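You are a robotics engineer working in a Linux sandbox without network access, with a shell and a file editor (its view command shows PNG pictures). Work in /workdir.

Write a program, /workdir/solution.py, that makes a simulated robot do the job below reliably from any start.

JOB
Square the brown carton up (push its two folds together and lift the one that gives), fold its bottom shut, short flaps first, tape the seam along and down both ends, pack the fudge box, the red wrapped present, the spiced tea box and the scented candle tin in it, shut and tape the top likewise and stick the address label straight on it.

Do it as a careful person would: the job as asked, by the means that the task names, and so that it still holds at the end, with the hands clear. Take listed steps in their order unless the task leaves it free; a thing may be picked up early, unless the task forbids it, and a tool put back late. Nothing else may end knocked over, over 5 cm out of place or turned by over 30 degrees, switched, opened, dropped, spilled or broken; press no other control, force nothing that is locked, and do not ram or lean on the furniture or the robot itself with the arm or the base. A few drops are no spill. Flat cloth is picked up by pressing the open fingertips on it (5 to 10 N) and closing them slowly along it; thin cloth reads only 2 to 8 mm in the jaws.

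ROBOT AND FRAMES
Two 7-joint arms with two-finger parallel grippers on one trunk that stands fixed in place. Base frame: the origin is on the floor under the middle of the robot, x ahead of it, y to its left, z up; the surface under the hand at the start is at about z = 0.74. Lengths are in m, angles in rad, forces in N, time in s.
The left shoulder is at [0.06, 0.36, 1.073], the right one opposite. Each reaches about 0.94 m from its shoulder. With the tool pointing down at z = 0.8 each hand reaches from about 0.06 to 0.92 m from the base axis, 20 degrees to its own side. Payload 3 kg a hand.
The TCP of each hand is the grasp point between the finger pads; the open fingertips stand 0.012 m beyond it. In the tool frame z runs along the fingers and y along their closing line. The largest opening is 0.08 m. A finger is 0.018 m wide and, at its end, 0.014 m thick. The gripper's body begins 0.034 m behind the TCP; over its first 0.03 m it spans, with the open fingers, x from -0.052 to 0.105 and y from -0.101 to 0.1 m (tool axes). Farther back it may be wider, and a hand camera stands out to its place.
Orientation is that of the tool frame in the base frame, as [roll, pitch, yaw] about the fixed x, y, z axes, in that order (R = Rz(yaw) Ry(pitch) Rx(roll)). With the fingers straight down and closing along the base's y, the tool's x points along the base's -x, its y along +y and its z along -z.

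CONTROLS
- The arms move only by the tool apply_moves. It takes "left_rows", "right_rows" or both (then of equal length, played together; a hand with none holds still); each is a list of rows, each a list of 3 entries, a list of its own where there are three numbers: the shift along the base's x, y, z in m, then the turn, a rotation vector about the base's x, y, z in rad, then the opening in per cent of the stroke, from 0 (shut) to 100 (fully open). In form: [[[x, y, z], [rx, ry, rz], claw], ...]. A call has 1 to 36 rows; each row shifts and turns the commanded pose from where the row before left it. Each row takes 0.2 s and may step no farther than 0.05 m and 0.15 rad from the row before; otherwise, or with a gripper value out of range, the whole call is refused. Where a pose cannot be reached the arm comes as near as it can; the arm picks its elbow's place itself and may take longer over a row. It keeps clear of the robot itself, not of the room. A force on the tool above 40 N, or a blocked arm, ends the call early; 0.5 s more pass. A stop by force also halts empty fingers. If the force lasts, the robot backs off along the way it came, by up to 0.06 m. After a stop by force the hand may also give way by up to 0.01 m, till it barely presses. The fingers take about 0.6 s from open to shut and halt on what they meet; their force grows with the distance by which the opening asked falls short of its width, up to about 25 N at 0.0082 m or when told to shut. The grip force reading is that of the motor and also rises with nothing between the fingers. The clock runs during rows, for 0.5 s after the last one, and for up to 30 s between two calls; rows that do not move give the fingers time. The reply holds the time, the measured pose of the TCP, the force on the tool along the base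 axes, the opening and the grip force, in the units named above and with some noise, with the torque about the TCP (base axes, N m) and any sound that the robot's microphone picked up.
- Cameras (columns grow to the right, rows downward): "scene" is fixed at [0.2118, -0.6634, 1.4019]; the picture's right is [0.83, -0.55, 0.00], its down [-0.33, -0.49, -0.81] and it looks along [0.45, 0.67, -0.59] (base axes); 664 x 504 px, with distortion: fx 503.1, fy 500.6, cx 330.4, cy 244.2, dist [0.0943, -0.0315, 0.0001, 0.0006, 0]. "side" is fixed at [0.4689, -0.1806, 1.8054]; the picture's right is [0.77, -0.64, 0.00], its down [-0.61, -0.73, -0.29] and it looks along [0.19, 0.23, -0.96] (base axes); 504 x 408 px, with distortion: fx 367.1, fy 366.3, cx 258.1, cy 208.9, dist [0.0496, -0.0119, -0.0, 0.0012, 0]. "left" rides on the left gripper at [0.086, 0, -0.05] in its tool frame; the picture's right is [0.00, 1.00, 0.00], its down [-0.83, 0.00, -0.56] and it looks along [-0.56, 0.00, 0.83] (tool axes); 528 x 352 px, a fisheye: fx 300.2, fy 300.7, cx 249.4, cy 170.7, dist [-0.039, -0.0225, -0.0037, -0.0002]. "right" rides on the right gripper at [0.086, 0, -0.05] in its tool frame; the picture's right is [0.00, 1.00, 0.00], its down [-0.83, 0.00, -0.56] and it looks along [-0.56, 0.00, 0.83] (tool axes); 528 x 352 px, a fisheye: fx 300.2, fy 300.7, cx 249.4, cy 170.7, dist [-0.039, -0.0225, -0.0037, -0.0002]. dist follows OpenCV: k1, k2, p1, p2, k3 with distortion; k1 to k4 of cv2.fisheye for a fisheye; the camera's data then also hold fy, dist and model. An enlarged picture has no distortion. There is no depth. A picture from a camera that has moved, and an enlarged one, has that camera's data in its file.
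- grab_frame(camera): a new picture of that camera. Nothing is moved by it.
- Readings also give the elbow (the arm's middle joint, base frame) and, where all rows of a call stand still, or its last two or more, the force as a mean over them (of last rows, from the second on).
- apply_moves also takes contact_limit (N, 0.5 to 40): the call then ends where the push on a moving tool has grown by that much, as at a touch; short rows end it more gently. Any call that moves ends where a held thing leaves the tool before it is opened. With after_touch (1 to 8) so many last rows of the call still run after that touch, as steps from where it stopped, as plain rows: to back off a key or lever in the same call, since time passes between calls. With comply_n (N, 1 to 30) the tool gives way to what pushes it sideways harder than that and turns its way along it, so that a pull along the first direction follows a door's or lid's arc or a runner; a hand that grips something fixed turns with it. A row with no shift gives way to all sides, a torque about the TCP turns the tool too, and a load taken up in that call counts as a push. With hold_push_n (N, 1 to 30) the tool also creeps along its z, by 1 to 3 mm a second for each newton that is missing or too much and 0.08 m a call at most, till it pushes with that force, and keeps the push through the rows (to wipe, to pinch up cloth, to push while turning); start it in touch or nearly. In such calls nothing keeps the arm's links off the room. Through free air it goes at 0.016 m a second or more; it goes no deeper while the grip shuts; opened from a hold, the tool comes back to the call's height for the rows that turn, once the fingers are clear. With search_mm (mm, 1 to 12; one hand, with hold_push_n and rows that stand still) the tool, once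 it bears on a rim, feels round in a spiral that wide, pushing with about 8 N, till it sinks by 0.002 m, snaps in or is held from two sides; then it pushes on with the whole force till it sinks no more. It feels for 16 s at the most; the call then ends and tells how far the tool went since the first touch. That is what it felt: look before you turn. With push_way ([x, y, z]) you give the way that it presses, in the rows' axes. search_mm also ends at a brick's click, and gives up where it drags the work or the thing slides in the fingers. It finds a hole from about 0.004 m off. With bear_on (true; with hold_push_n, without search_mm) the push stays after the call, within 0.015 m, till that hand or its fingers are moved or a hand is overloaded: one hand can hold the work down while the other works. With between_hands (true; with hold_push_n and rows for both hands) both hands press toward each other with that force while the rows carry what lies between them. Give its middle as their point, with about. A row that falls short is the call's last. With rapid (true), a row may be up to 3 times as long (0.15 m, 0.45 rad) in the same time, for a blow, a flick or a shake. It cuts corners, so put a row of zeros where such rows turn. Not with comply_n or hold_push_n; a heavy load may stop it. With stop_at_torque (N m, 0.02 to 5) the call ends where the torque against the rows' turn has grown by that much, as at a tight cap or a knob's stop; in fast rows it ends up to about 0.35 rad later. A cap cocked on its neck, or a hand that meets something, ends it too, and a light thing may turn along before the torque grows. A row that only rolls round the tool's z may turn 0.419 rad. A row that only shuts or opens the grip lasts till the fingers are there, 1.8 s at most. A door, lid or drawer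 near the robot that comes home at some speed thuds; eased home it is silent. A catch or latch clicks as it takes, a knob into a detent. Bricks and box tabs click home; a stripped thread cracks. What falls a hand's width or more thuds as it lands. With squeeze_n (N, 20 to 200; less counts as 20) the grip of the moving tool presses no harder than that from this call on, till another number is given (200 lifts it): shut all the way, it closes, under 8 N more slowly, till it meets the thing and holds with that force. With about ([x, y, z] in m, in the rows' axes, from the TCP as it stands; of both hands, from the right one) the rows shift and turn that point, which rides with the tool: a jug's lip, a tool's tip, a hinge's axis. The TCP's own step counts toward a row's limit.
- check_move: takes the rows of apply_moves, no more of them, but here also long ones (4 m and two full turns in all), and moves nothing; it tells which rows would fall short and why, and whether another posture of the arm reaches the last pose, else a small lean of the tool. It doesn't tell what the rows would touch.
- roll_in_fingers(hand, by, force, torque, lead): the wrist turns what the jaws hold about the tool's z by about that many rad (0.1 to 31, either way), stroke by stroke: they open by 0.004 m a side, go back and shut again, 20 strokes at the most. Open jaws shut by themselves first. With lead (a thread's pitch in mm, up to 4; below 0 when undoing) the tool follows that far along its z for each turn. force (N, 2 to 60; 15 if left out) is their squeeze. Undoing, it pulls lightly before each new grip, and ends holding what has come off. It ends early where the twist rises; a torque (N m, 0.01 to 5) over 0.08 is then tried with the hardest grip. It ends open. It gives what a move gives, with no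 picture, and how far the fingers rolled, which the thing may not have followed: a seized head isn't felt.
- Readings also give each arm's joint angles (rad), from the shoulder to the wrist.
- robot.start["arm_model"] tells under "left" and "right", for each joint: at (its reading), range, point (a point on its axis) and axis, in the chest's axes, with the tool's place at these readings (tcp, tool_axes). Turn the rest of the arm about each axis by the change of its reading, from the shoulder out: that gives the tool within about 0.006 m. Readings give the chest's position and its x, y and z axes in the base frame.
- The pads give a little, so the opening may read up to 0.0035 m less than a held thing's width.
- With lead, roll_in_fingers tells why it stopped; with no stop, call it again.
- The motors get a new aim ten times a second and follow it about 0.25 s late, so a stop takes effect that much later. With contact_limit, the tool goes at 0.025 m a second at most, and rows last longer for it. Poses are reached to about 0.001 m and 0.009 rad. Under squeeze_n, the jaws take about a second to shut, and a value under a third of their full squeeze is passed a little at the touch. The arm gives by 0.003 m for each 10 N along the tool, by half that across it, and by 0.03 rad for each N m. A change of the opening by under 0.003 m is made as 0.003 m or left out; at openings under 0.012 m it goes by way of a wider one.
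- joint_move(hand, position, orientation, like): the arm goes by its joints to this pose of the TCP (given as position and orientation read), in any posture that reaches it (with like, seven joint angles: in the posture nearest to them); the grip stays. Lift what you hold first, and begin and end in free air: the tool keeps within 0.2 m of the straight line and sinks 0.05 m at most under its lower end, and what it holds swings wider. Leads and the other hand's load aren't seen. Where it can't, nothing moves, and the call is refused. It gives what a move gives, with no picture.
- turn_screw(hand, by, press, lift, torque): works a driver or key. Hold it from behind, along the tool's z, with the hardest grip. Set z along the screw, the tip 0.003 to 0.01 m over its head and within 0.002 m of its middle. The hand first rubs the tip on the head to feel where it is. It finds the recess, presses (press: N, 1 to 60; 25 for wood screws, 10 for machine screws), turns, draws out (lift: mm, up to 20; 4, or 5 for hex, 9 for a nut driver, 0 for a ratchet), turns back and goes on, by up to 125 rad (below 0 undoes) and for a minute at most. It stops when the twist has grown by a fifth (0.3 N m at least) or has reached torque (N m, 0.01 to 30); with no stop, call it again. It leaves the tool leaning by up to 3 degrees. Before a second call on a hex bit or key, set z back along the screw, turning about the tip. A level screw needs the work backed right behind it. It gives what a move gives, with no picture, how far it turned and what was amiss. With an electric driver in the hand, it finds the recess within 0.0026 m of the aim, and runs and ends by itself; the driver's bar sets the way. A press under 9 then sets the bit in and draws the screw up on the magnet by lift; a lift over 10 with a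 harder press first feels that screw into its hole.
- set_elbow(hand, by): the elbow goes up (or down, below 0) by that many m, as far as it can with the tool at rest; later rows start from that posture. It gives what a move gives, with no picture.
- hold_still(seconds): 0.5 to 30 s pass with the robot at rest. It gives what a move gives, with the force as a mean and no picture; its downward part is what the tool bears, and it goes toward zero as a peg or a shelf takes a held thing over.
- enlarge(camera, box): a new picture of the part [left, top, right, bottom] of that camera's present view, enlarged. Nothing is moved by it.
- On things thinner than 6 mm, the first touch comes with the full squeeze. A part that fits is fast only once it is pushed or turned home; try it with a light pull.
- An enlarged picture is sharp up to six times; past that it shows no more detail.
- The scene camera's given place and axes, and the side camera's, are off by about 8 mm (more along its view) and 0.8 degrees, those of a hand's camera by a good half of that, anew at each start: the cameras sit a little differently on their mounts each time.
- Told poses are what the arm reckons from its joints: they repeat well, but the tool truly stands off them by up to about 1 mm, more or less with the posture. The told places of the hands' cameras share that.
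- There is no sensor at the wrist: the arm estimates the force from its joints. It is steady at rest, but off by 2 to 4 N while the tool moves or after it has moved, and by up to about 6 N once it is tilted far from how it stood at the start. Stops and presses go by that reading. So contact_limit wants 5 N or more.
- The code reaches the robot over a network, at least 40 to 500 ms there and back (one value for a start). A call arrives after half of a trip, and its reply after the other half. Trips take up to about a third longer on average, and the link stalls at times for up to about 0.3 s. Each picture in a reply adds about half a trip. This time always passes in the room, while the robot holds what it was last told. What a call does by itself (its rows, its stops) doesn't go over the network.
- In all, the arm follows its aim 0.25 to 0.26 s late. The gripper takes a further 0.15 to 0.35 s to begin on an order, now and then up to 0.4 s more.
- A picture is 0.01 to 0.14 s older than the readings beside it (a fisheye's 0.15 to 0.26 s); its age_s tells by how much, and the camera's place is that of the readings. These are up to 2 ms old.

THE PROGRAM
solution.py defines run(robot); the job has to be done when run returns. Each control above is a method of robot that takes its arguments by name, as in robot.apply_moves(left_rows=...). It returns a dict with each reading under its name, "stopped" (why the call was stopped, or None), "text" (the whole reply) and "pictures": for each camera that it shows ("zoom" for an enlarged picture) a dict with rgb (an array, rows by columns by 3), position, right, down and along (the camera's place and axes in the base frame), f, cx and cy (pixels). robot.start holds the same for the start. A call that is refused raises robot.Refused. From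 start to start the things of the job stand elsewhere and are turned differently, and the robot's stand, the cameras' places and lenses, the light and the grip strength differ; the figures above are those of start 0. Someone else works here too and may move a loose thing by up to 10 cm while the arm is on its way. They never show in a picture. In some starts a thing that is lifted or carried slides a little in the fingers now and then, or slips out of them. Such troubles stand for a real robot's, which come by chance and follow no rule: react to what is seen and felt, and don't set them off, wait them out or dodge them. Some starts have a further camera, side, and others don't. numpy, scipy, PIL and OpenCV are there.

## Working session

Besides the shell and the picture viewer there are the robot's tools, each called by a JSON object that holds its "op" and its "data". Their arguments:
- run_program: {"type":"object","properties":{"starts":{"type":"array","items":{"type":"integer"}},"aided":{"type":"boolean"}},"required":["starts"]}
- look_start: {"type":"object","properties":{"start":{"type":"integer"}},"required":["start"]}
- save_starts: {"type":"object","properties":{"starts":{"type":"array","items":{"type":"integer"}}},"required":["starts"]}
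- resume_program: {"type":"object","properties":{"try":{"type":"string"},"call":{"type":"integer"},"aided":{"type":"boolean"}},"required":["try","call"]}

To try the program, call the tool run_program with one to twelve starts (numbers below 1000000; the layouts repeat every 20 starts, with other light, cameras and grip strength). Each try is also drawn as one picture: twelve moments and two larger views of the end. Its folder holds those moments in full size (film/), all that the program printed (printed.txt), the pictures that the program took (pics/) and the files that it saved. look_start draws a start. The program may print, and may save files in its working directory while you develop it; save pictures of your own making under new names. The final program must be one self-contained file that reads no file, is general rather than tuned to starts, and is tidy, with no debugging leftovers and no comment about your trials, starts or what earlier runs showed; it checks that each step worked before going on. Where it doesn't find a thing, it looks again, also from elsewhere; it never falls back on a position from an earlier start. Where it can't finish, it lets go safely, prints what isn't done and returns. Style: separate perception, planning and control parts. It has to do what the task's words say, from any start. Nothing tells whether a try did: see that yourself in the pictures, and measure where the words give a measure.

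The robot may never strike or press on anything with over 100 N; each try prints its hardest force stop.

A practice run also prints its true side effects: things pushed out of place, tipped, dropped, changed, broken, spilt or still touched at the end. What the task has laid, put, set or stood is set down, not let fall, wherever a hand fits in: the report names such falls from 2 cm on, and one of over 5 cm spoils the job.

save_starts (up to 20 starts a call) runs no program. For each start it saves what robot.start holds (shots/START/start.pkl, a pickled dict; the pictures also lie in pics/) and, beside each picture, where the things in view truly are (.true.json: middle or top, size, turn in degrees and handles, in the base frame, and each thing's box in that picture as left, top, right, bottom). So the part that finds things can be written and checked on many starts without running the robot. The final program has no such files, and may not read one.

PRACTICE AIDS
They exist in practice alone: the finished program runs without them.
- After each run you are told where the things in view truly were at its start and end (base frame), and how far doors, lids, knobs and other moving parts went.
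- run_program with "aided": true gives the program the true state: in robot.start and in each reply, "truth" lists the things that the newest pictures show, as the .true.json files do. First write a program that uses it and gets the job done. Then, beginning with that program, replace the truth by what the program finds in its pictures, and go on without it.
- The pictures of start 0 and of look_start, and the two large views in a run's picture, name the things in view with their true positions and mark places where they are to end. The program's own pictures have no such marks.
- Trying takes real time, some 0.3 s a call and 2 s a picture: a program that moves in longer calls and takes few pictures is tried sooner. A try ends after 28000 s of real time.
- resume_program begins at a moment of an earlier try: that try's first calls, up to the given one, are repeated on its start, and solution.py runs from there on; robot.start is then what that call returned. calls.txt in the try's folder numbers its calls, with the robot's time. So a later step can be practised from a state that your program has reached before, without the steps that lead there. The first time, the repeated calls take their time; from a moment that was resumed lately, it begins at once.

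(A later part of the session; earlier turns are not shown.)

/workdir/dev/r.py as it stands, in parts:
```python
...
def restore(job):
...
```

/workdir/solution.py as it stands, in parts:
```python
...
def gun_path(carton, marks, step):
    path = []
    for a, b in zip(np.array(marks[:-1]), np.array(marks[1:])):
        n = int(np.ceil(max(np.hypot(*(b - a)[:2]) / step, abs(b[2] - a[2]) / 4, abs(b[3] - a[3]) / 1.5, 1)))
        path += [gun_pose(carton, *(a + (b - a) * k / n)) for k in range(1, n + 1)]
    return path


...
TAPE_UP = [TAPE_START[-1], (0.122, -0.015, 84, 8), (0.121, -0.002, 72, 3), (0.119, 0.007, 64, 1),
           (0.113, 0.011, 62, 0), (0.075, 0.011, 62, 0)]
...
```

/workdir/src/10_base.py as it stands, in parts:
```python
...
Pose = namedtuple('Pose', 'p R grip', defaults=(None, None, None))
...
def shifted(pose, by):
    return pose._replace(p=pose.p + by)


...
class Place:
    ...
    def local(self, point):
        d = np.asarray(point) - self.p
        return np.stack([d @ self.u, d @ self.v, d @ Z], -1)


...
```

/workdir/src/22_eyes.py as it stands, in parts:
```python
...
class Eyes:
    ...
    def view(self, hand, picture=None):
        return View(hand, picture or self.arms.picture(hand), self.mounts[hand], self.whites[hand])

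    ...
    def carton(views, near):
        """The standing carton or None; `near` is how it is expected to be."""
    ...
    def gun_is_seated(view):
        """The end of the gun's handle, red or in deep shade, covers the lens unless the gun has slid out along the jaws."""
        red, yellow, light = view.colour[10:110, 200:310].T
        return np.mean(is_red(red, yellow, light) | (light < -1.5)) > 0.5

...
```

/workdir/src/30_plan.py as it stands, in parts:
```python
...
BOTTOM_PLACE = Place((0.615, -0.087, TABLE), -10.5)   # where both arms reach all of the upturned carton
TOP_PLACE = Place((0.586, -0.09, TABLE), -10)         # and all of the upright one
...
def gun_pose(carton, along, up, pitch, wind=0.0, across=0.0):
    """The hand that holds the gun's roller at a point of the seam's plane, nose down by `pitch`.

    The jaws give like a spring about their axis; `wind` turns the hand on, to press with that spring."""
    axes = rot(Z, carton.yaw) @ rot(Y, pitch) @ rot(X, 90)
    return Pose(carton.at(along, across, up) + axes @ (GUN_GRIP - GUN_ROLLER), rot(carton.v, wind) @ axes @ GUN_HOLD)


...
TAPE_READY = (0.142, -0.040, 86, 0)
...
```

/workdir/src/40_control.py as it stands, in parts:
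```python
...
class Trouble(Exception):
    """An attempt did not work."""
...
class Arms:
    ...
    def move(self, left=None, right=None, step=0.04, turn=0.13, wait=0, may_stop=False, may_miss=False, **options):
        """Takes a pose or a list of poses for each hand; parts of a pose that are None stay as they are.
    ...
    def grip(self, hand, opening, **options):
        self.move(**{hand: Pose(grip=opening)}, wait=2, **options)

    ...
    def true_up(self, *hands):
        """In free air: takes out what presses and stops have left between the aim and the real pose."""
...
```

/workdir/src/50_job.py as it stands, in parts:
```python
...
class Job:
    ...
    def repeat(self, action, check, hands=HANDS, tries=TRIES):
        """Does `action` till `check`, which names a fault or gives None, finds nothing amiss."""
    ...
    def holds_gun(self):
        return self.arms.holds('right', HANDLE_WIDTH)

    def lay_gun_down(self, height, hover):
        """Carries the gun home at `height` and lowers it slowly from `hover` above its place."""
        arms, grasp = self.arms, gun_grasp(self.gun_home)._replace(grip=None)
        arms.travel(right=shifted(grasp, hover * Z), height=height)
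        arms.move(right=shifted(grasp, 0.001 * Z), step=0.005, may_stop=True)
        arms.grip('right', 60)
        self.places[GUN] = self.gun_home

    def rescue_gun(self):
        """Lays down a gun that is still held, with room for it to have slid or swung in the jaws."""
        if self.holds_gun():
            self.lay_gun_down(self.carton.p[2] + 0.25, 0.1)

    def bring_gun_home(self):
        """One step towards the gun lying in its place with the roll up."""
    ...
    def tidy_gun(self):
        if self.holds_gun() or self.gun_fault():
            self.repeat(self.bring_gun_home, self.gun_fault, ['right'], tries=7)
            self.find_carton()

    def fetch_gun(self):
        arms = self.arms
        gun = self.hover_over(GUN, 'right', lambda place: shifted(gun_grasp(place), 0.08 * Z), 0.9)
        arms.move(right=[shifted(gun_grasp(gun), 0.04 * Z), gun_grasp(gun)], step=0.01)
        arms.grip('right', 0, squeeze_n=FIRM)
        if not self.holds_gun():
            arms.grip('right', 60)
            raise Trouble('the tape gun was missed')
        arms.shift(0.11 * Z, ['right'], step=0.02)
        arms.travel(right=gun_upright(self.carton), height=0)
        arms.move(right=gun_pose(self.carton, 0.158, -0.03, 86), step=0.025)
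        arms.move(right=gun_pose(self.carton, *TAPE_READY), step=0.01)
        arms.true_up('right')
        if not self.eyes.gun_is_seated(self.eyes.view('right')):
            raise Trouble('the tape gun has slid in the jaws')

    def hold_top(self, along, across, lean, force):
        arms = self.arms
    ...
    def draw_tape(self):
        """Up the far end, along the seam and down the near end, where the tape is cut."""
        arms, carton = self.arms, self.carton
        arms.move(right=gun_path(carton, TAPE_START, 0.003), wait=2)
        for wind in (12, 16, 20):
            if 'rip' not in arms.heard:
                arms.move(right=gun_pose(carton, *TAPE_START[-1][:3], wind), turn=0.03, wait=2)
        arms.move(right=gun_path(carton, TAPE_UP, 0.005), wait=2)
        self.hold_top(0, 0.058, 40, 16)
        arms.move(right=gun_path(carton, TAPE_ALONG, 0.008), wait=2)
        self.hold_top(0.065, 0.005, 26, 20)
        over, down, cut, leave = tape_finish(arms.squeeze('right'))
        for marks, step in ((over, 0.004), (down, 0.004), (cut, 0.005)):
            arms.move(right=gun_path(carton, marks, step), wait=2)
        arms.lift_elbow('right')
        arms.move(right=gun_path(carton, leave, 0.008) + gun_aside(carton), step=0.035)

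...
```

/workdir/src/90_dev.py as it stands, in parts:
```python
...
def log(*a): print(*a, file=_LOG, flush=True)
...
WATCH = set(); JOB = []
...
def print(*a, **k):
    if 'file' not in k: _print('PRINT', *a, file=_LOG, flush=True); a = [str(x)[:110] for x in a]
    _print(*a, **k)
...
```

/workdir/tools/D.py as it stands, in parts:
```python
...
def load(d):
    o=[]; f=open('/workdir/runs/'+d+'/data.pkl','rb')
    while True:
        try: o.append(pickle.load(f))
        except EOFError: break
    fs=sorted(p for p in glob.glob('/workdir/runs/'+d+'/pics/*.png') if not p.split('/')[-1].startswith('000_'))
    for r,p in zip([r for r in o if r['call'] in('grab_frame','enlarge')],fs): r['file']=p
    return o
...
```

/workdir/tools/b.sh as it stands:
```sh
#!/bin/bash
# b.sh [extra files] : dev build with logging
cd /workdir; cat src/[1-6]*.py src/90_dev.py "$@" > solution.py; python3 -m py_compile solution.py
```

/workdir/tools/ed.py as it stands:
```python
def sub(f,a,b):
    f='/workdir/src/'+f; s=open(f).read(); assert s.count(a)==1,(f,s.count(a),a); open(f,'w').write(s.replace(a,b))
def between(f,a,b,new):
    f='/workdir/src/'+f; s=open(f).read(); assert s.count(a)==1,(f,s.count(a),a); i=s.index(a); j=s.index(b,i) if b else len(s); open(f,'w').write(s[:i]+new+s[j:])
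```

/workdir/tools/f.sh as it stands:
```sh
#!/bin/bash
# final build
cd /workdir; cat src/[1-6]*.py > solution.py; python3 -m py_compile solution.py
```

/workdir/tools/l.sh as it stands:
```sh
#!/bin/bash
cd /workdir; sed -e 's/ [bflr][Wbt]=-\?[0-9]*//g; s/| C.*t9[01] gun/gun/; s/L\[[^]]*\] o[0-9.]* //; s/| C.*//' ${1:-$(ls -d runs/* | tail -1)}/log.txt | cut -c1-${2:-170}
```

View /tmp/m.png

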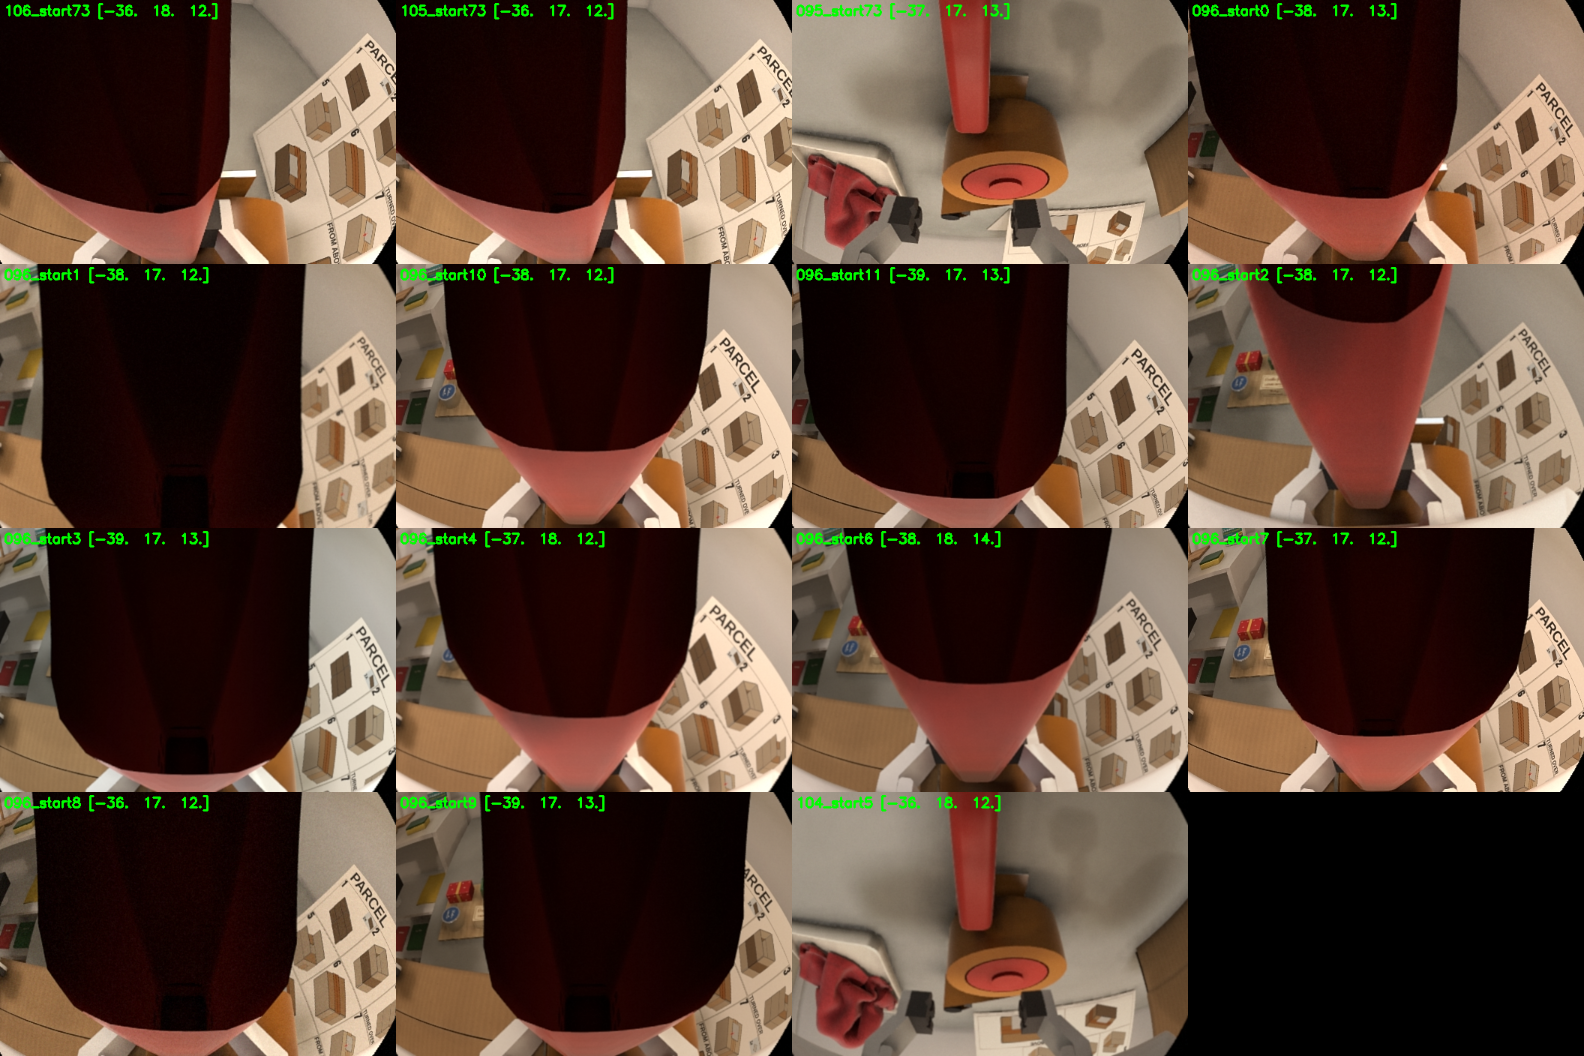

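```bash
cd /workdir && python3 - <<'E'
import sys; sys.path.insert(0,'/workdir/tools'); from P import *
np.set_printoptions(precision=4)
for d,n in (('105_start73',256),('106_start73',256),('095_start73',254),('095_start73',255),('095_start73',256),('095_start73',257)):
    r=[x for x in load(d) if x['n']==n][0]; print(d,n,r['time'],r['right_position'],r['right_orientation'],r['right_joint angles'],r['right_force'],r['right_opening'],r['right_grip_force'])
E
ls runs/083_start73; ls runs/083_start73/film; sed -n 1,14p runs/083_start73/printed.txt
```

```text
105_start73 256 658.9 [0.7516, -0.1157, 0.9847] [2.897, -1.265, 1.637] [-0.098, 0.632, 0.29, 1.67, 1.415, 1.025, 0.848] [0.7, -0.7, -2.2] 0.0221 28.8
106_start73 256 660.0 [0.749, -0.1158, 0.9736] [2.903, -1.255, 1.634] [-0.096, 0.641, 0.29, 1.679, 1.415, 1.012, 0.833] [0.3, -0.7, -1.2] 0.0221 28.8
095_start73 254 655.3 [0.766, -0.1176, 0.9952] [2.921, -1.255, 1.618] [-0.098, 0.654, 0.291, 1.607, 1.367, 1.026, 0.909] [-0.7, -0.7, -1.8] 0.0221 28.4
095_start73 255 656.5 [0.7503, -0.1146, 0.9861] [2.92, -1.255, 1.62] [-0.105, 0.628, 0.304, 1.672, 1.395, 1.014, 0.866] [0.9, 0.0, -2.0] 0.0221 29.2
095_start73 256 656.5 [0.7503, -0.1146, 0.9861] [2.92, -1.255, 1.62] [-0.105, 0.628, 0.304, 1.672, 1.395, 1.014, 0.866] [0.9, 0.0, -2.0] 0.0221 29.2
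095_start73 257 661.1 [0.7322, -0.1121, 0.9868] [-3.018, -1.264, 1.29] [-0.113, 0.592, 0.307, 1.728, 1.393, 1.04, 0.951] [6.1, -0.2, -1.5] 0.0241 29.3
calls.txt
film
film.png
mounts2.pkl
pics
printed.txt
solution.py
00_0s.png
01_25s.png
02_90s.png
03_137s.png
04_202s.png
05_259s.png
06_355s.png
07_446s.png
08_618s.png
09_772s.png
10_1016s.png
11_1097s.png
Fault: the flaps did not stay shut
Trouble: the tape gun was not found
Fault: the flaps did not stay shut
Trouble: the tape gun was not found
Fault: the flaps did not stay shut
Trouble: the tape gun was not found
Fault: the flaps did not stay shut
Trouble: the tape gun was not found
Fault: the flaps did not stay shut
Stopped: the flaps did not stay shut.
Not done: shut and tape the top, stick the label on, put the tape gun back.
```

```bash
cd /workdir && cp dev/r73.py dev/r.py && cat >> dev/r.py <<'E'
def main(job, steps):
    restore(job); WATCH.add('red tape gun'); a=job.arms
    s=a.robot.start; log(s['time'],s['text'][:900])
    a.aim['right']=a.aim['right']._replace(grip=0)
    for i in range(4):
        a.move(right=Pose(),wait=1,may_stop=True); log(a.reading['right_position'],a.reading['right_orientation'])
E
tools/b.sh dev/r.py
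```

```text
(no output)
```

{"op": "resume_program", "data": {"try": "083_start73", "call": 255, "aided": true}}

```text
start 73: the program ran to its end; ended at 664 s after 4 calls; force stops 0; side effects: parcel back top is still touched; parcel front top is still touched; tape gun is still touched; picture: runs/107_start73/film.png
truly, at the start (base frame, m): brown carton middle [0.658, -0.059, 0.742], turned -64.0 degrees; fudge box middle [0.627, 0.199, 0.761], turned -2.0 degrees; brown carton inside top [0.618, -0.079, 0.818], turned -64.0 degrees; red wrapped present middle [0.529, 0.293, 0.763], turned 0.0 degrees; spiced tea box middle [0.629, 0.291, 0.765], turned 3.0 degrees; scented candle tin middle [0.529, 0.199, 0.764], turned -90.0 degrees; address label middle [0.742, 0.214, 0.815], turned -82.0 degrees; plywood mat middle [0.579, 0.245, 0.743], turned -90.0 degrees; label feeder middle [0.768, 0.217, 0.777], turned -82.0 degrees; brown carton back bottom flap middle [0.644, -0.233, 0.751], turned to 0.0 degrees (shut 90.0, open 0.0); brown carton right bottom flap middle [0.663, -0.262, 0.744], turned to -0.0 degrees (shut 90.0, open 0.0); brown carton back wall middle [0.724, -0.193, 0.751], turned to 178.0 degrees (shut 90.0, open 0.0); red tape gun middle [0.642, -0.413, 0.769], turned 8.0 degrees; brown carton right wall middle [0.74, -0.225, 0.744], turned to 2.0 degrees (shut 90.0, open 0.0); brown carton front bottom flap middle [0.578, -0.098, 0.742], turned to 0.0 degrees (shut 90.0, open 0.0); brown carton left bottom flap middle [0.566, -0.065, 0.748], turned to 0.0 degrees (shut 90.0, open 0.0)
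truly, at the end (base frame, m): brown carton middle [0.6, -0.011, 0.792], turned -9.0 degrees; red wrapped present middle [0.526, -0.078, 0.764], turned -98.0 degrees; spiced tea box middle [0.586, -0.111, 0.762], turned -100.0 degrees; address label middle [0.742, 0.214, 0.815], turned -82.0 degrees; brown carton left top flap middle [0.518, -0.074, 0.839], turned to 90.0 degrees (shut 90.0, open 0.0); red tape gun middle [0.771, -0.118, 0.948], turned -7.0 degrees; brown carton left wall middle [0.48, -0.07, 0.792], turned to 87.5 degrees (shut 90.0, open 0.0); brown carton front top flap middle [0.593, -0.049, 0.843], turned to 90.3 degrees (shut 90.0, open 0.0); brown carton back top flap middle [0.587, -0.126, 0.843], turned to 90.3 degrees (shut 90.0, open 0.0); brown carton back wall middle [0.581, -0.164, 0.792], turned to 92.5 degrees (shut 90.0, open 0.0); brown carton right top flap middle [0.663, -0.101, 0.839], turned to 90.0 degrees (shut 90.0, open 0.0); brown carton right wall middle [0.701, -0.106, 0.792], turned to 87.5 degrees (shut 90.0, open 0.0); leaflet middle [1.013, -0.128, 0.873], turned -94.0 degrees; plywood mat middle [0.579, 0.245, 0.743], turned -90.0 degrees; label feeder middle [0.768, 0.217, 0.777], turned -82.0 degrees
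truly, parts that move: brown carton back bottom flap turns from 90 (shut) to 0 (open) degrees: 0 at the start, 0 to 0 on the way, 0 at the end; brown carton right bottom flap turns from 90 (shut) to 0 (open) degrees: -0 at the start, -0 to -0 on the way, -0 at the end; brown carton back wall turns from 90 (shut) to 0 (open) degrees: 178 at the start, 92.5 to 178 on the way, 92.5 at the end; brown carton right wall turns from 90 (shut) to 0 (open) degrees: 2 at the start, 2 to 87.5 on the way, 87.5 at the end; brown carton front bottom flap turns from 90 (shut) to 0 (open) degrees: 0 at the start, 0 to 0 on the way, 0 at the end; brown carton left bottom flap turns from 90 (shut) to 0 (open) degrees: 0 at the start, 0 to 0 on the way, 0 at the end; brown carton left top flap turns from 90 (shut) to 0 (open) degrees: 90 at the start, 90 to 90 on the way, 90 at the end; brown carton left wall turns from 90 (shut) to 0 (open) degrees: 87.5 at the start, 87.5 to 87.5 on the way, 87.5 at the end
```

```bash
cd /workdir && tools/l.sh runs/107_start73 200 | grep -v '^left\|^chest'
```

```text
658.9 time: 658.9
right_position: [0.7516, -0.1157, 0.9847]
right_orientation: [2.897, -1.265, 1.637]
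right_force: [0.7, -0.7, -2.2]
right_torque: [-0.23, 0.18, 0.23]
right_opening: 0.0221
right_grip_force: 28.8
right_joint angles: [-0.098, 0.632, 0.29, 1.67, 1.415, 1.025, 0.848]
right_elbow: [0.312, -0.3608, 1.2811]
right joints allow a turn about the tool's z of: [1.222, -4.538]
256 t660  R[1, -1, -2] o22.1 q0.18 g29 gun[0.771, -0.118, 0.948] y-7.0 t90
[0.7515, -0.1157, 0.9851] [2.897, -1.265, 1.637]
257 t662  R[1, -1, -2] o22.1 q0.17 g29 gun[0.771, -0.118, 0.948] y-7.0 t90
[0.7515, -0.1157, 0.9851] [2.897, -1.265, 1.637]
258 t663  R[1, -1, -2] o22.1 q0.19 g29 gun[0.771, -0.118, 0.948] y-7.0 t90
[0.7515, -0.1157, 0.9851] [2.897, -1.265, 1.637]
259 t664  R[1, -1, -2] o22.1 q0.19 g28 gun[0.771, -0.118, 0.948] y-7.0 t90
[0.7515, -0.1157, 0.9851] [2.897, -1.265, 1.637]
```

```bash
cd /workdir && cat > /tmp/p.py <<'E'
exec(open('/workdir/tools/ed.py').read())
between('50_job.py','    def rescue_gun(self):','    def bring_gun_home(','''    def rescue_gun(self):
        """Takes a gun that is still held clear of the carton and lays it down, with room for it to have slid in the jaws."""
        if self.holds_gun():
            lifted = shifted(self.arms.aim['right'], 0.04 * Z)
            aside = min(0, -0.27 - self.carton.local(lifted.p)[1]) * self.carton.v
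            self.arms.move(right=[lifted, shifted(lifted, aside)], step=0.03, may_stop=True, may_miss=True)
            self.lay_gun_down(0.93, 0.1)

''')
E
python3 /tmp/p.py
cat > dev/slide.py <<'E'
LIMIT=150
def main(job, steps):
    restore(job); WATCH.add('red tape gun'); arms=job.arms
    job.carton_goal=TOP_PLACE if job.carton.p[2]<0.88 else BOTTOM_PLACE
    arms.aim['right']=arms.aim['right']._replace(grip=0)
    first=[True]
    def act():
        if first.pop() if first else False:
            try:
                arms.move(right=[Pose(grip=31),Pose(grip=31),Pose(grip=0),Pose(grip=0),Pose(grip=0)],may_stop=True); arms.grip('right',0)
                arms.move(right=gun_pose(job.carton, 0.158, -0.03, 86), step=0.025)
                arms.move(right=gun_pose(job.carton, *TAPE_READY), step=0.01)
                arms.true_up('right')
                if not job.eyes.gun_is_seated(job.eyes.view('right')): raise Trouble('the tape gun has slid in the jaws')
                print('SEATED?!')
            finally: job.rescue_gun()
        else: job.tidy_gun(); raise SystemError('done')
    job.repeat(act, job.tape_fault, tries=2)
E
python3 tools/res.py 082_start46 252 > dev/r.py; tools/b.sh dev/r.py dev/slide.py
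```

```text
(no output)
```

{"op": "resume_program", "data": {"try": "082_start46", "call": 252, "aided": true}}

```text
start 46: the program ran to its end; ended at 640 s after 32 calls; force stops 1, the hardest at 43 N; side effects: none; picture: runs/108_start46/film.png
truly, at the start (base frame, m): brown carton middle [0.644, -0.047, 0.742], turned -76.0 degrees; fudge box middle [0.637, 0.201, 0.761], turned -9.0 degrees; brown carton inside top [0.601, -0.058, 0.818], turned -76.0 degrees; red wrapped present middle [0.55, 0.305, 0.763], turned -7.0 degrees; spiced tea box middle [0.65, 0.292, 0.765], turned -4.0 degrees; scented candle tin middle [0.54, 0.212, 0.764], turned -97.0 degrees; address label middle [0.765, 0.223, 0.815], turned -107.0 degrees; brown carton back wall middle [0.679, -0.193, 0.751], turned to 178.0 degrees (shut 90.0, open 0.0); plywood mat middle [0.595, 0.252, 0.743], turned -97.0 degrees; brown carton right wall middle [0.687, -0.228, 0.744], turned to 2.0 degrees (shut 90.0, open 0.0); brown carton back bottom flap middle [0.593, -0.214, 0.751], turned to 0.0 degrees (shut 90.0, open 0.0); brown carton back top flap middle [0.765, -0.172, 0.751], turned to 0.0 degrees (shut 90.0, open 0.0); brown carton right bottom flap middle [0.605, -0.247, 0.744], turned to -0.0 degrees (shut 90.0, open 0.0); brown carton right top flap middle [0.77, -0.207, 0.744], turned to -0.0 degrees (shut 90.0, open 0.0); brown carton left wall middle [0.636, -0.013, 0.748], turned to 2.0 degrees (shut 90.0, open 0.0); brown carton front bottom flap middle [0.558, -0.068, 0.742], turned to 0.0 degrees (shut 90.0, open 0.0)
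truly, at the end (base frame, m): brown carton middle [0.598, -0.014, 0.792], turned -9.0 degrees; fudge box middle [0.658, -0.104, 0.762], turned -99.0 degrees; brown carton inside top [0.586, -0.089, 0.748], turned -9.0 degrees; red wrapped present middle [0.525, -0.082, 0.764], turned -100.0 degrees; spiced tea box middle [0.588, -0.111, 0.762], turned -99.0 degrees; scented candle tin middle [0.599, -0.046, 0.762], turned 164.0 degrees; address label middle [0.765, 0.223, 0.815], turned -107.0 degrees; brown carton back top flap middle [0.584, -0.143, 0.873], turned to 38.7 degrees (shut 90.0, open 0.0); brown carton front top flap middle [0.595, -0.037, 0.873], turned to 39.0 degrees (shut 90.0, open 0.0); brown carton left top flap middle [0.517, -0.077, 0.84], turned to 88.4 degrees (shut 90.0, open 0.0); brown carton right top flap middle [0.662, -0.103, 0.84], turned to 88.4 degrees (shut 90.0, open 0.0); brown carton back wall middle [0.58, -0.166, 0.792], turned to 92.5 degrees (shut 90.0, open 0.0); brown carton left wall middle [0.479, -0.072, 0.792], turned to 87.5 degrees (shut 90.0, open 0.0); brown carton right wall middle [0.7, -0.108, 0.792], turned to 87.5 degrees (shut 90.0, open 0.0); brown carton left bottom flap middle [0.517, -0.077, 0.745], turned to 89.7 degrees (shut 90.0, open 0.0); brown carton back bottom flap middle [0.586, -0.129, 0.742], turned to 90.0 degrees (shut 90.0, open 0.0)
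truly, parts that move: brown carton back wall turns from 90 (shut) to 0 (open) degrees: 178 at the start, 45 to 178 on the way, 92.5 at the end; brown carton right wall turns from 90 (shut) to 0 (open) degrees: 2 at the start, 2 to 135 on the way, 87.5 at the end; brown carton back bottom flap turns from 90 (shut) to 0 (open) degrees: 0 at the start, -62.2 to 90.3 on the way, 90 at the end; brown carton back top flap turns from 90 (shut) to 0 (open) degrees: 0 at the start, -63 to 90.3 on the way, 38.7 at the end; brown carton right bottom flap turns from 90 (shut) to 0 (open) degrees: -0 at the start, -0 to 124.1 on the way, 89.7 at the end; brown carton right top flap turns from 90 (shut) to 0 (open) degrees: -0 at the start, -66.2 to 121.4 on the way, 88.4 at the end; brown carton left wall turns from 90 (shut) to 0 (open) degrees: 2 at the start, 2 to 135 on the way, 87.5 at the end; brown carton front bottom flap turns from 90 (shut) to 0 (open) degrees: 0 at the start, -79.2 to 90.3 on the way, 90 at the end
Trouble: stopped in row 1 (right hand): the force on the tool passed its limit at 43 N (the readings are from 
Fault: the flaps did not stay shut
SystemError('done')
```

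```bash
cd /workdir && tools/l.sh runs/108_start46 170 | awk '!/look:/ || /reach/' | head -50
```

```text
253 t574 repeat:1210 R[2, 1, 0] o23.2 q0.47 g44 gun[0.741, -0.379, 0.893] y-144.0 t89
254 t575 repeat:1210 R[1, 1, 0] o23.2 q0.48 g44 gun[0.741, -0.379, 0.893] y-144.0 t89
255 t579 repeat:1210 R[2, 2, -1] o22.0 q0.57 g44 gun[0.786, -0.125, 0.896] y-42.0 t89
256 t580 repeat:1210 R[5, 0, 20] o22.0 q-0.07 g44 gun[0.778, -0.124, 0.898] y-22.0 t89
257 t581 repeat:1210 R[2, 1, 0] o22.0 q0.49 g43 gun[0.777, -0.123, 0.897] y-22.0 t89 !! stopped in row 1 (right hand): the force on the tool passed its limit at 43 N (the
258 t584 rescue_gun:1478 R[1, 0, -6] o22.0 q0.46 g44 gun[0.734, -0.389, 0.937] y-22.0 t89
259 t589 lay_gun_down:1468 R[1, 1, -6] o22.0 q0.61 g44 gun[0.706, -0.405, 0.867] y7.0 t0
260 t594 lay_gun_down:1469 R[0, 1, -2] o22.0 q-0.22 g44 gun[0.708, -0.405, 0.769] y7.0 t0
261 t596 lay_gun_down:1470 R[0, -1, -2] o47.9 q-0.06 g0 gun[0.709, -0.406, 0.769] y7.0 t0
PRINT Trouble: stopped in row 1 (right hand): the force on the tool passed its limit at 43 N (the readings are from after the stop); the commanded pose is now the measure
262 t598 withdraw:1227 R[1, -1, -2] o47.9 q0.09 g0 gun[0.709, -0.406, 0.769] y7.0 t0
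263 t602 withdraw:1227 R[0, 0, -2] o47.9 q0.13 g0 gun[0.709, -0.406, 0.769] y7.0 t0
271 t614 joint_move left [1.447, 0.052, -0.855, 1.836, 0.087, 1.196, -0.572] [0.625, 0.038, -0.017, 1.833, 0.049, 1.201, -0.546]
SEE carton 2 ['e0.80 c0.92', 'e0.73 c0.89'] [ 0.5899 -0.0897  0.8425] y-9.1 s2.3 [86, 91, 39, 39] err [0.9 0.3 0. ] 0.1 -0.2
PRINT Fault: the flaps did not stay shut
SEE tape gun  1 ['e0.99 c1.00'] [ 0.7087 -0.4069  0.769 ] 6.5 err [-0.3 -0.9  0. ] -0.5
274 t622 drag_gun:1429 R[3, 0, -1] o55.9 q0.45 g0 gun[0.709, -0.406, 0.769] y7.0 t0
275 t624 drag_gun:1430 R[1, 1, -1] o55.9 q0.17 g0 gun[0.709, -0.406, 0.769] y7.0 t0
276 t626 drag_gun:1431 R[-5, -2, 14] o56.2 q0.38 g1 gun[0.709, -0.406, 0.769] y7.0 t0
277 t628 drag_gun:1433 R[7, 0, 16] o55.9 q0.55 g0 gun[0.652, -0.412, 0.769] y6.0 t0
278 t631 withdraw:1227 R[2, 0, -2] o55.9 q0.36 g0 gun[0.651, -0.412, 0.769] y6.0 t0
SEE tape gun  1 ['e0.99 c1.00'] [ 0.6508 -0.413   0.769 ] 6.0 err [-0.2 -1.   0. ] -0.0
SEE carton 2 ['e0.90 c0.86'] [ 0.5898 -0.0896  0.8425] y-9.2 s2.3 [84, 90, 39, 39] err [0.8 0.4 0. ] 0.1 -0.2
EXC SystemError('done') [('repeat', 1210), ('act', 1854)]
PRINT SystemError('done')
```

```bash
cd /workdir && cat > /tmp/p.py <<'E'
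exec(open('/workdir/tools/ed.py').read())
sub('50_job.py',"""        arms.true_up('right')
        if not self.eyes.gun_is_seated(self.eyes.view('right')):
            raise Trouble('the tape gun has slid in the jaws')
""","""        if not self.eyes.gun_is_seated(self.eyes.view('right')):
            raise Trouble('the tape gun has slid in the jaws')
        arms.true_up('right')
""")
E
python3 /tmp/p.py; sed -i "/arms.true_up('right')/d" dev/slide.py; python3 tools/res.py 082_start46 94 > dev/r.py; tools/b.sh dev/r.py dev/slide.py
```

```text
(no output)
```

{"op": "resume_program", "data": {"try": "082_start46", "call": 94, "aided": true}}

```text
start 46: the program ran to its end; ended at 284 s after 31 calls; force stops 0; side effects: none; picture: runs/109_start46/film.png
truly, at the start (base frame, m): brown carton middle [0.644, -0.047, 0.742], turned -76.0 degrees; fudge box middle [0.637, 0.201, 0.761], turned -9.0 degrees; brown carton inside top [0.601, -0.058, 0.818], turned -76.0 degrees; red wrapped present middle [0.55, 0.305, 0.763], turned -7.0 degrees; spiced tea box middle [0.65, 0.292, 0.765], turned -4.0 degrees; scented candle tin middle [0.54, 0.212, 0.764], turned -97.0 degrees; address label middle [0.765, 0.223, 0.815], turned -107.0 degrees; brown carton back wall middle [0.679, -0.193, 0.751], turned to 178.0 degrees (shut 90.0, open 0.0); plywood mat middle [0.595, 0.252, 0.743], turned -97.0 degrees; brown carton right wall middle [0.687, -0.228, 0.744], turned to 2.0 degrees (shut 90.0, open 0.0); brown carton back bottom flap middle [0.593, -0.214, 0.751], turned to 0.0 degrees (shut 90.0, open 0.0); brown carton back top flap middle [0.765, -0.172, 0.751], turned to 0.0 degrees (shut 90.0, open 0.0); brown carton right bottom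 flap middle [0.605, -0.247, 0.744], turned to -0.0 degrees (shut 90.0, open 0.0); brown carton right top flap middle [0.77, -0.207, 0.744], turned to -0.0 degrees (shut 90.0, open 0.0); brown carton left wall middle [0.636, -0.013, 0.748], turned to 2.0 degrees (shut 90.0, open 0.0); brown carton front bottom flap middle [0.558, -0.068, 0.742], turned to 0.0 degrees (shut 90.0, open 0.0)
truly, at the end (base frame, m): brown carton middle [0.633, -0.007, 0.866], turned 168.0 degrees; fudge box middle [0.637, 0.201, 0.761], turned -9.0 degrees; brown carton inside top [0.617, -0.082, 0.911], turned 168.0 degrees; red wrapped present middle [0.55, 0.305, 0.763], turned -7.0 degrees; spiced tea box middle [0.65, 0.292, 0.765], turned -4.0 degrees; scented candle tin middle [0.54, 0.212, 0.764], turned -97.0 degrees; address label middle [0.765, 0.223, 0.815], turned -107.0 degrees; brown carton back bottom flap middle [0.601, -0.132, 0.947], turned to 39.2 degrees (shut 90.0, open 0.0); brown carton front bottom flap middle [0.628, -0.03, 0.947], turned to 39.0 degrees (shut 90.0, open 0.0); brown carton right bottom flap middle [0.542, -0.067, 0.914], turned to 88.3 degrees (shut 90.0, open 0.0); brown carton left bottom flap middle [0.687, -0.095, 0.914], turned to 88.3 degrees (shut 90.0, open 0.0); brown carton back wall middle [0.596, -0.156, 0.866], turned to 92.2 degrees (shut 90.0, open 0.0); brown carton right wall middle [0.505, -0.058, 0.866], turned to 87.8 degrees (shut 90.0, open 0.0); brown carton left wall middle [0.724, -0.105, 0.866], turned to 87.8 degrees (shut 90.0, open 0.0)
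truly, parts that move: brown carton back wall turns from 90 (shut) to 0 (open) degrees: 178 at the start, 45 to 178 on the way, 92.2 at the end; brown carton right wall turns from 90 (shut) to 0 (open) degrees: 2 at the start, 2 to 135 on the way, 87.8 at the end; brown carton back bottom flap turns from 90 (shut) to 0 (open) degrees: 0 at the start, -62.2 to 90.3 on the way, 39.2 at the end; brown carton back top flap turns from 90 (shut) to 0 (open) degrees: 0 at the start, -1.2 to 1.7 on the way, 1.2 at the end; brown carton right bottom flap turns from 90 (shut) to 0 (open) degrees: -0 at the start, -0 to 124.1 on the way, 88.3 at the end; brown carton right top flap turns from 90 (shut) to 0 (open) degrees: -0 at the start, -0 to 0.1 on the way, 0.1 at the end; brown carton left wall turns from 90 (shut) to 0 (open) degrees: 2 at the start, 2 to 135 on the way, 87.8 at the end; brown carton front bottom flap turns from 90 (shut) to 0 (open) degrees: 0 at the start, -79.2 to 90.3 on the way, 39 at the end
Trouble: the tape gun has slid in the jaws
Fault: the flaps did not stay shut
SystemError('done')
```

```bash
cd /workdir && tools/l.sh runs/109_start46 150 | awk '!/look:/ || /reach/' | head -14
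```

```text
95 t226 repeat:1210 R[2, 1, 0] o25.5 q0.53 g44 gun[0.753, -0.375, 0.887] y166.0 t90
96 t227 repeat:1210 R[2, 1, 0] o25.5 q0.52 g44 gun[0.753, -0.375, 0.887] y166.0 t90
97 t230 repeat:1210 R[3, 1, -6] o22.0 q0.32 g44 gun[0.814, -0.122, 0.964] y-11.0 t90
98 t231 repeat:1210 R[1, 0, -7] o22.0 q0.36 g45 gun[0.798, -0.12, 0.955] y-11.0 t90
100 t234 rescue_gun:1478 R[1, 1, -5] o22.0 q0.38 g43 gun[0.748, -0.384, 0.994] y-10.0 t90
101 t239 lay_gun_down:1468 R[-1, 0, -6] o22.0 q0.58 g44 gun[0.705, -0.408, 0.828] y6.0 t22
102 t243 lay_gun_down:1469 R[0, 0, -2] o22.0 q-0.43 g44 gun[0.713, -0.406, 0.77] y6.0 t0
103 t245 lay_gun_down:1470 R[0, 0, -3] o47.9 q-0.04 g0 gun[0.714, -0.407, 0.769] y6.0 t0
PRINT Trouble: the tape gun has slid in the jaws
104 t247 withdraw:1227 R[0, 1, -1] o47.9 q0.00 g0 gun[0.714, -0.407, 0.769] y6.0 t0
105 t250 withdraw:1227 R[1, -1, -2] o47.9 q0.12 g0 
SEE carton 2 ['e0.81 c0.95', 'e0.71 c0.91'] [ 0.6156 -0.0811  0.9165] y-11.9 s-2.3 [89, 90, 39, 39] err [1.1 0.4 0. ] 0.3 -0.1
PRINT Fault: the flaps did not stay shut
SEE tape gun  1 ['e0.98 c1.00'] [ 0.7137 -0.4074  0.769 ] 6.1 err [-0.3 -0.4  0. ] 0.1
```

```bash
cd /workdir && python3 - <<'E'
import glob,re,collections
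C=collections.Counter()
for f in glob.glob('/workdir/runs/0[789]*/log.txt'):
    L=[l for l in open(f) if l[0].isdigit()]
    for i in range(len(L)):
        if 'hold_top' in L[i] and 'draw_tape' in L[i-1]:
            j=i-1
            while 'draw_tape' in L[j-1]: j-=1
            if 'hold_top' not in L[j-1]:
                seq=['rip' in l for l in L[j:i]]
                if True not in seq: print(f); print(''.join(re.sub(r' [bflr][Wbt]=-?[0-9]*','',l)[:200].rstrip()+'\n' for l in L[j:i]))
                else: C[sum('wind' in '' or 1 for l in L[j:i])]+=1
print(C)
E
```

```text
/workdir/runs/084_start73/log.txt
254 t655 draw_tape:1450 L[-1, 4, 17] o72.8 R[0, -1, 5] o24.5 q0.49 g29 | C[0.6, -0.011, 0.792] y-9.0 t90 gun[0.773, -0.132, 0.891] y-151.0 t87
255 t656 draw_tape:1451 L[1, 5, 16] o72.8 R[3, -1, 25] o23.1 q0.61 g29 | C[0.6, -0.011, 0.792] y-9.0 t90 gun[0.765, -0.13, 0.894] y-106.0 t87
256 t658 draw_tape:1452 L[0, 4, 16] o72.8 R[3, 0, 31] o23.5 q0.67 g29 | C[0.6, -0.011, 0.792] y-9.0 t90 gun[0.765, -0.13, 0.894] y-109.0 t87
257 t662 draw_tape:1453 L[0, 5, 16] o72.8 R[7, 0, 27] o23.8 q-0.51 g29 | C[0.6, -0.011, 0.792] y-9.0 t90 gun[0.754, -0.126, 0.897] y-47.0 t87
258 t663 draw_tape:1456 L[0, 5, 16] o72.8 R[7, 1, 22] o25.2 q-0.68 g29 | C[0.6, -0.011, 0.792] y-9.0 t90 gun[0.754, -0.126, 0.897] y-46.0 t87
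259 t665 draw_tape:1456 L[0, 5, 16] o72.8 R[6, 1, 21] o26.9 q-0.77 g29 | C[0.6, -0.011, 0.792] y-9.0 t90 gun[0.754, -0.126, 0.897] y-45.0 t87
260 t667 draw_tape:1456 L[0, 5, 17] o72.8 R[6, 0, 18] o28.2 q-0.92 g29 | C[0.599, -0.011, 0.792] y-9.0 t90 gun[0.754, -0.126, 0.897] y-46.0 t87
261 t673 draw_tape:1457 L[-1, 5, 16] o72.8 R[8, -1, -1] o24.5 q-0.63 g29 | C[0.599, -0.011, 0.792] y-9.0 t90 gun[0.676, -0.112, 0.958] y-11.0 t88

Counter({4: 44, 2: 12, 5: 10})
```

```bash
cd /workdir && cat > /tmp/p.py <<'E'
exec(open('/workdir/tools/ed.py').read())
sub('50_job.py',"""turn=0.03, wait=2)
        arms.move(right=gun_path(carton, TAPE_UP""","""turn=0.03, wait=2)
        if 'rip' not in arms.heard:
            arms.move(right=gun_pose(carton, *TAPE_READY), step=0.005, turn=0.06)
            raise Trouble('the tape did not take on the wall')
        arms.move(right=gun_path(carton, TAPE_UP""")
E
python3 /tmp/p.py; rm -rf src_v5; cp -r src src_v5; tools/f.sh; python3 -m pyflakes solution.py 2>/dev/null; grep -c "" solution.py; grep -n "open(\|truth" solution.py | head; cp solution.py old/final_110.py
```

```text
1746
```

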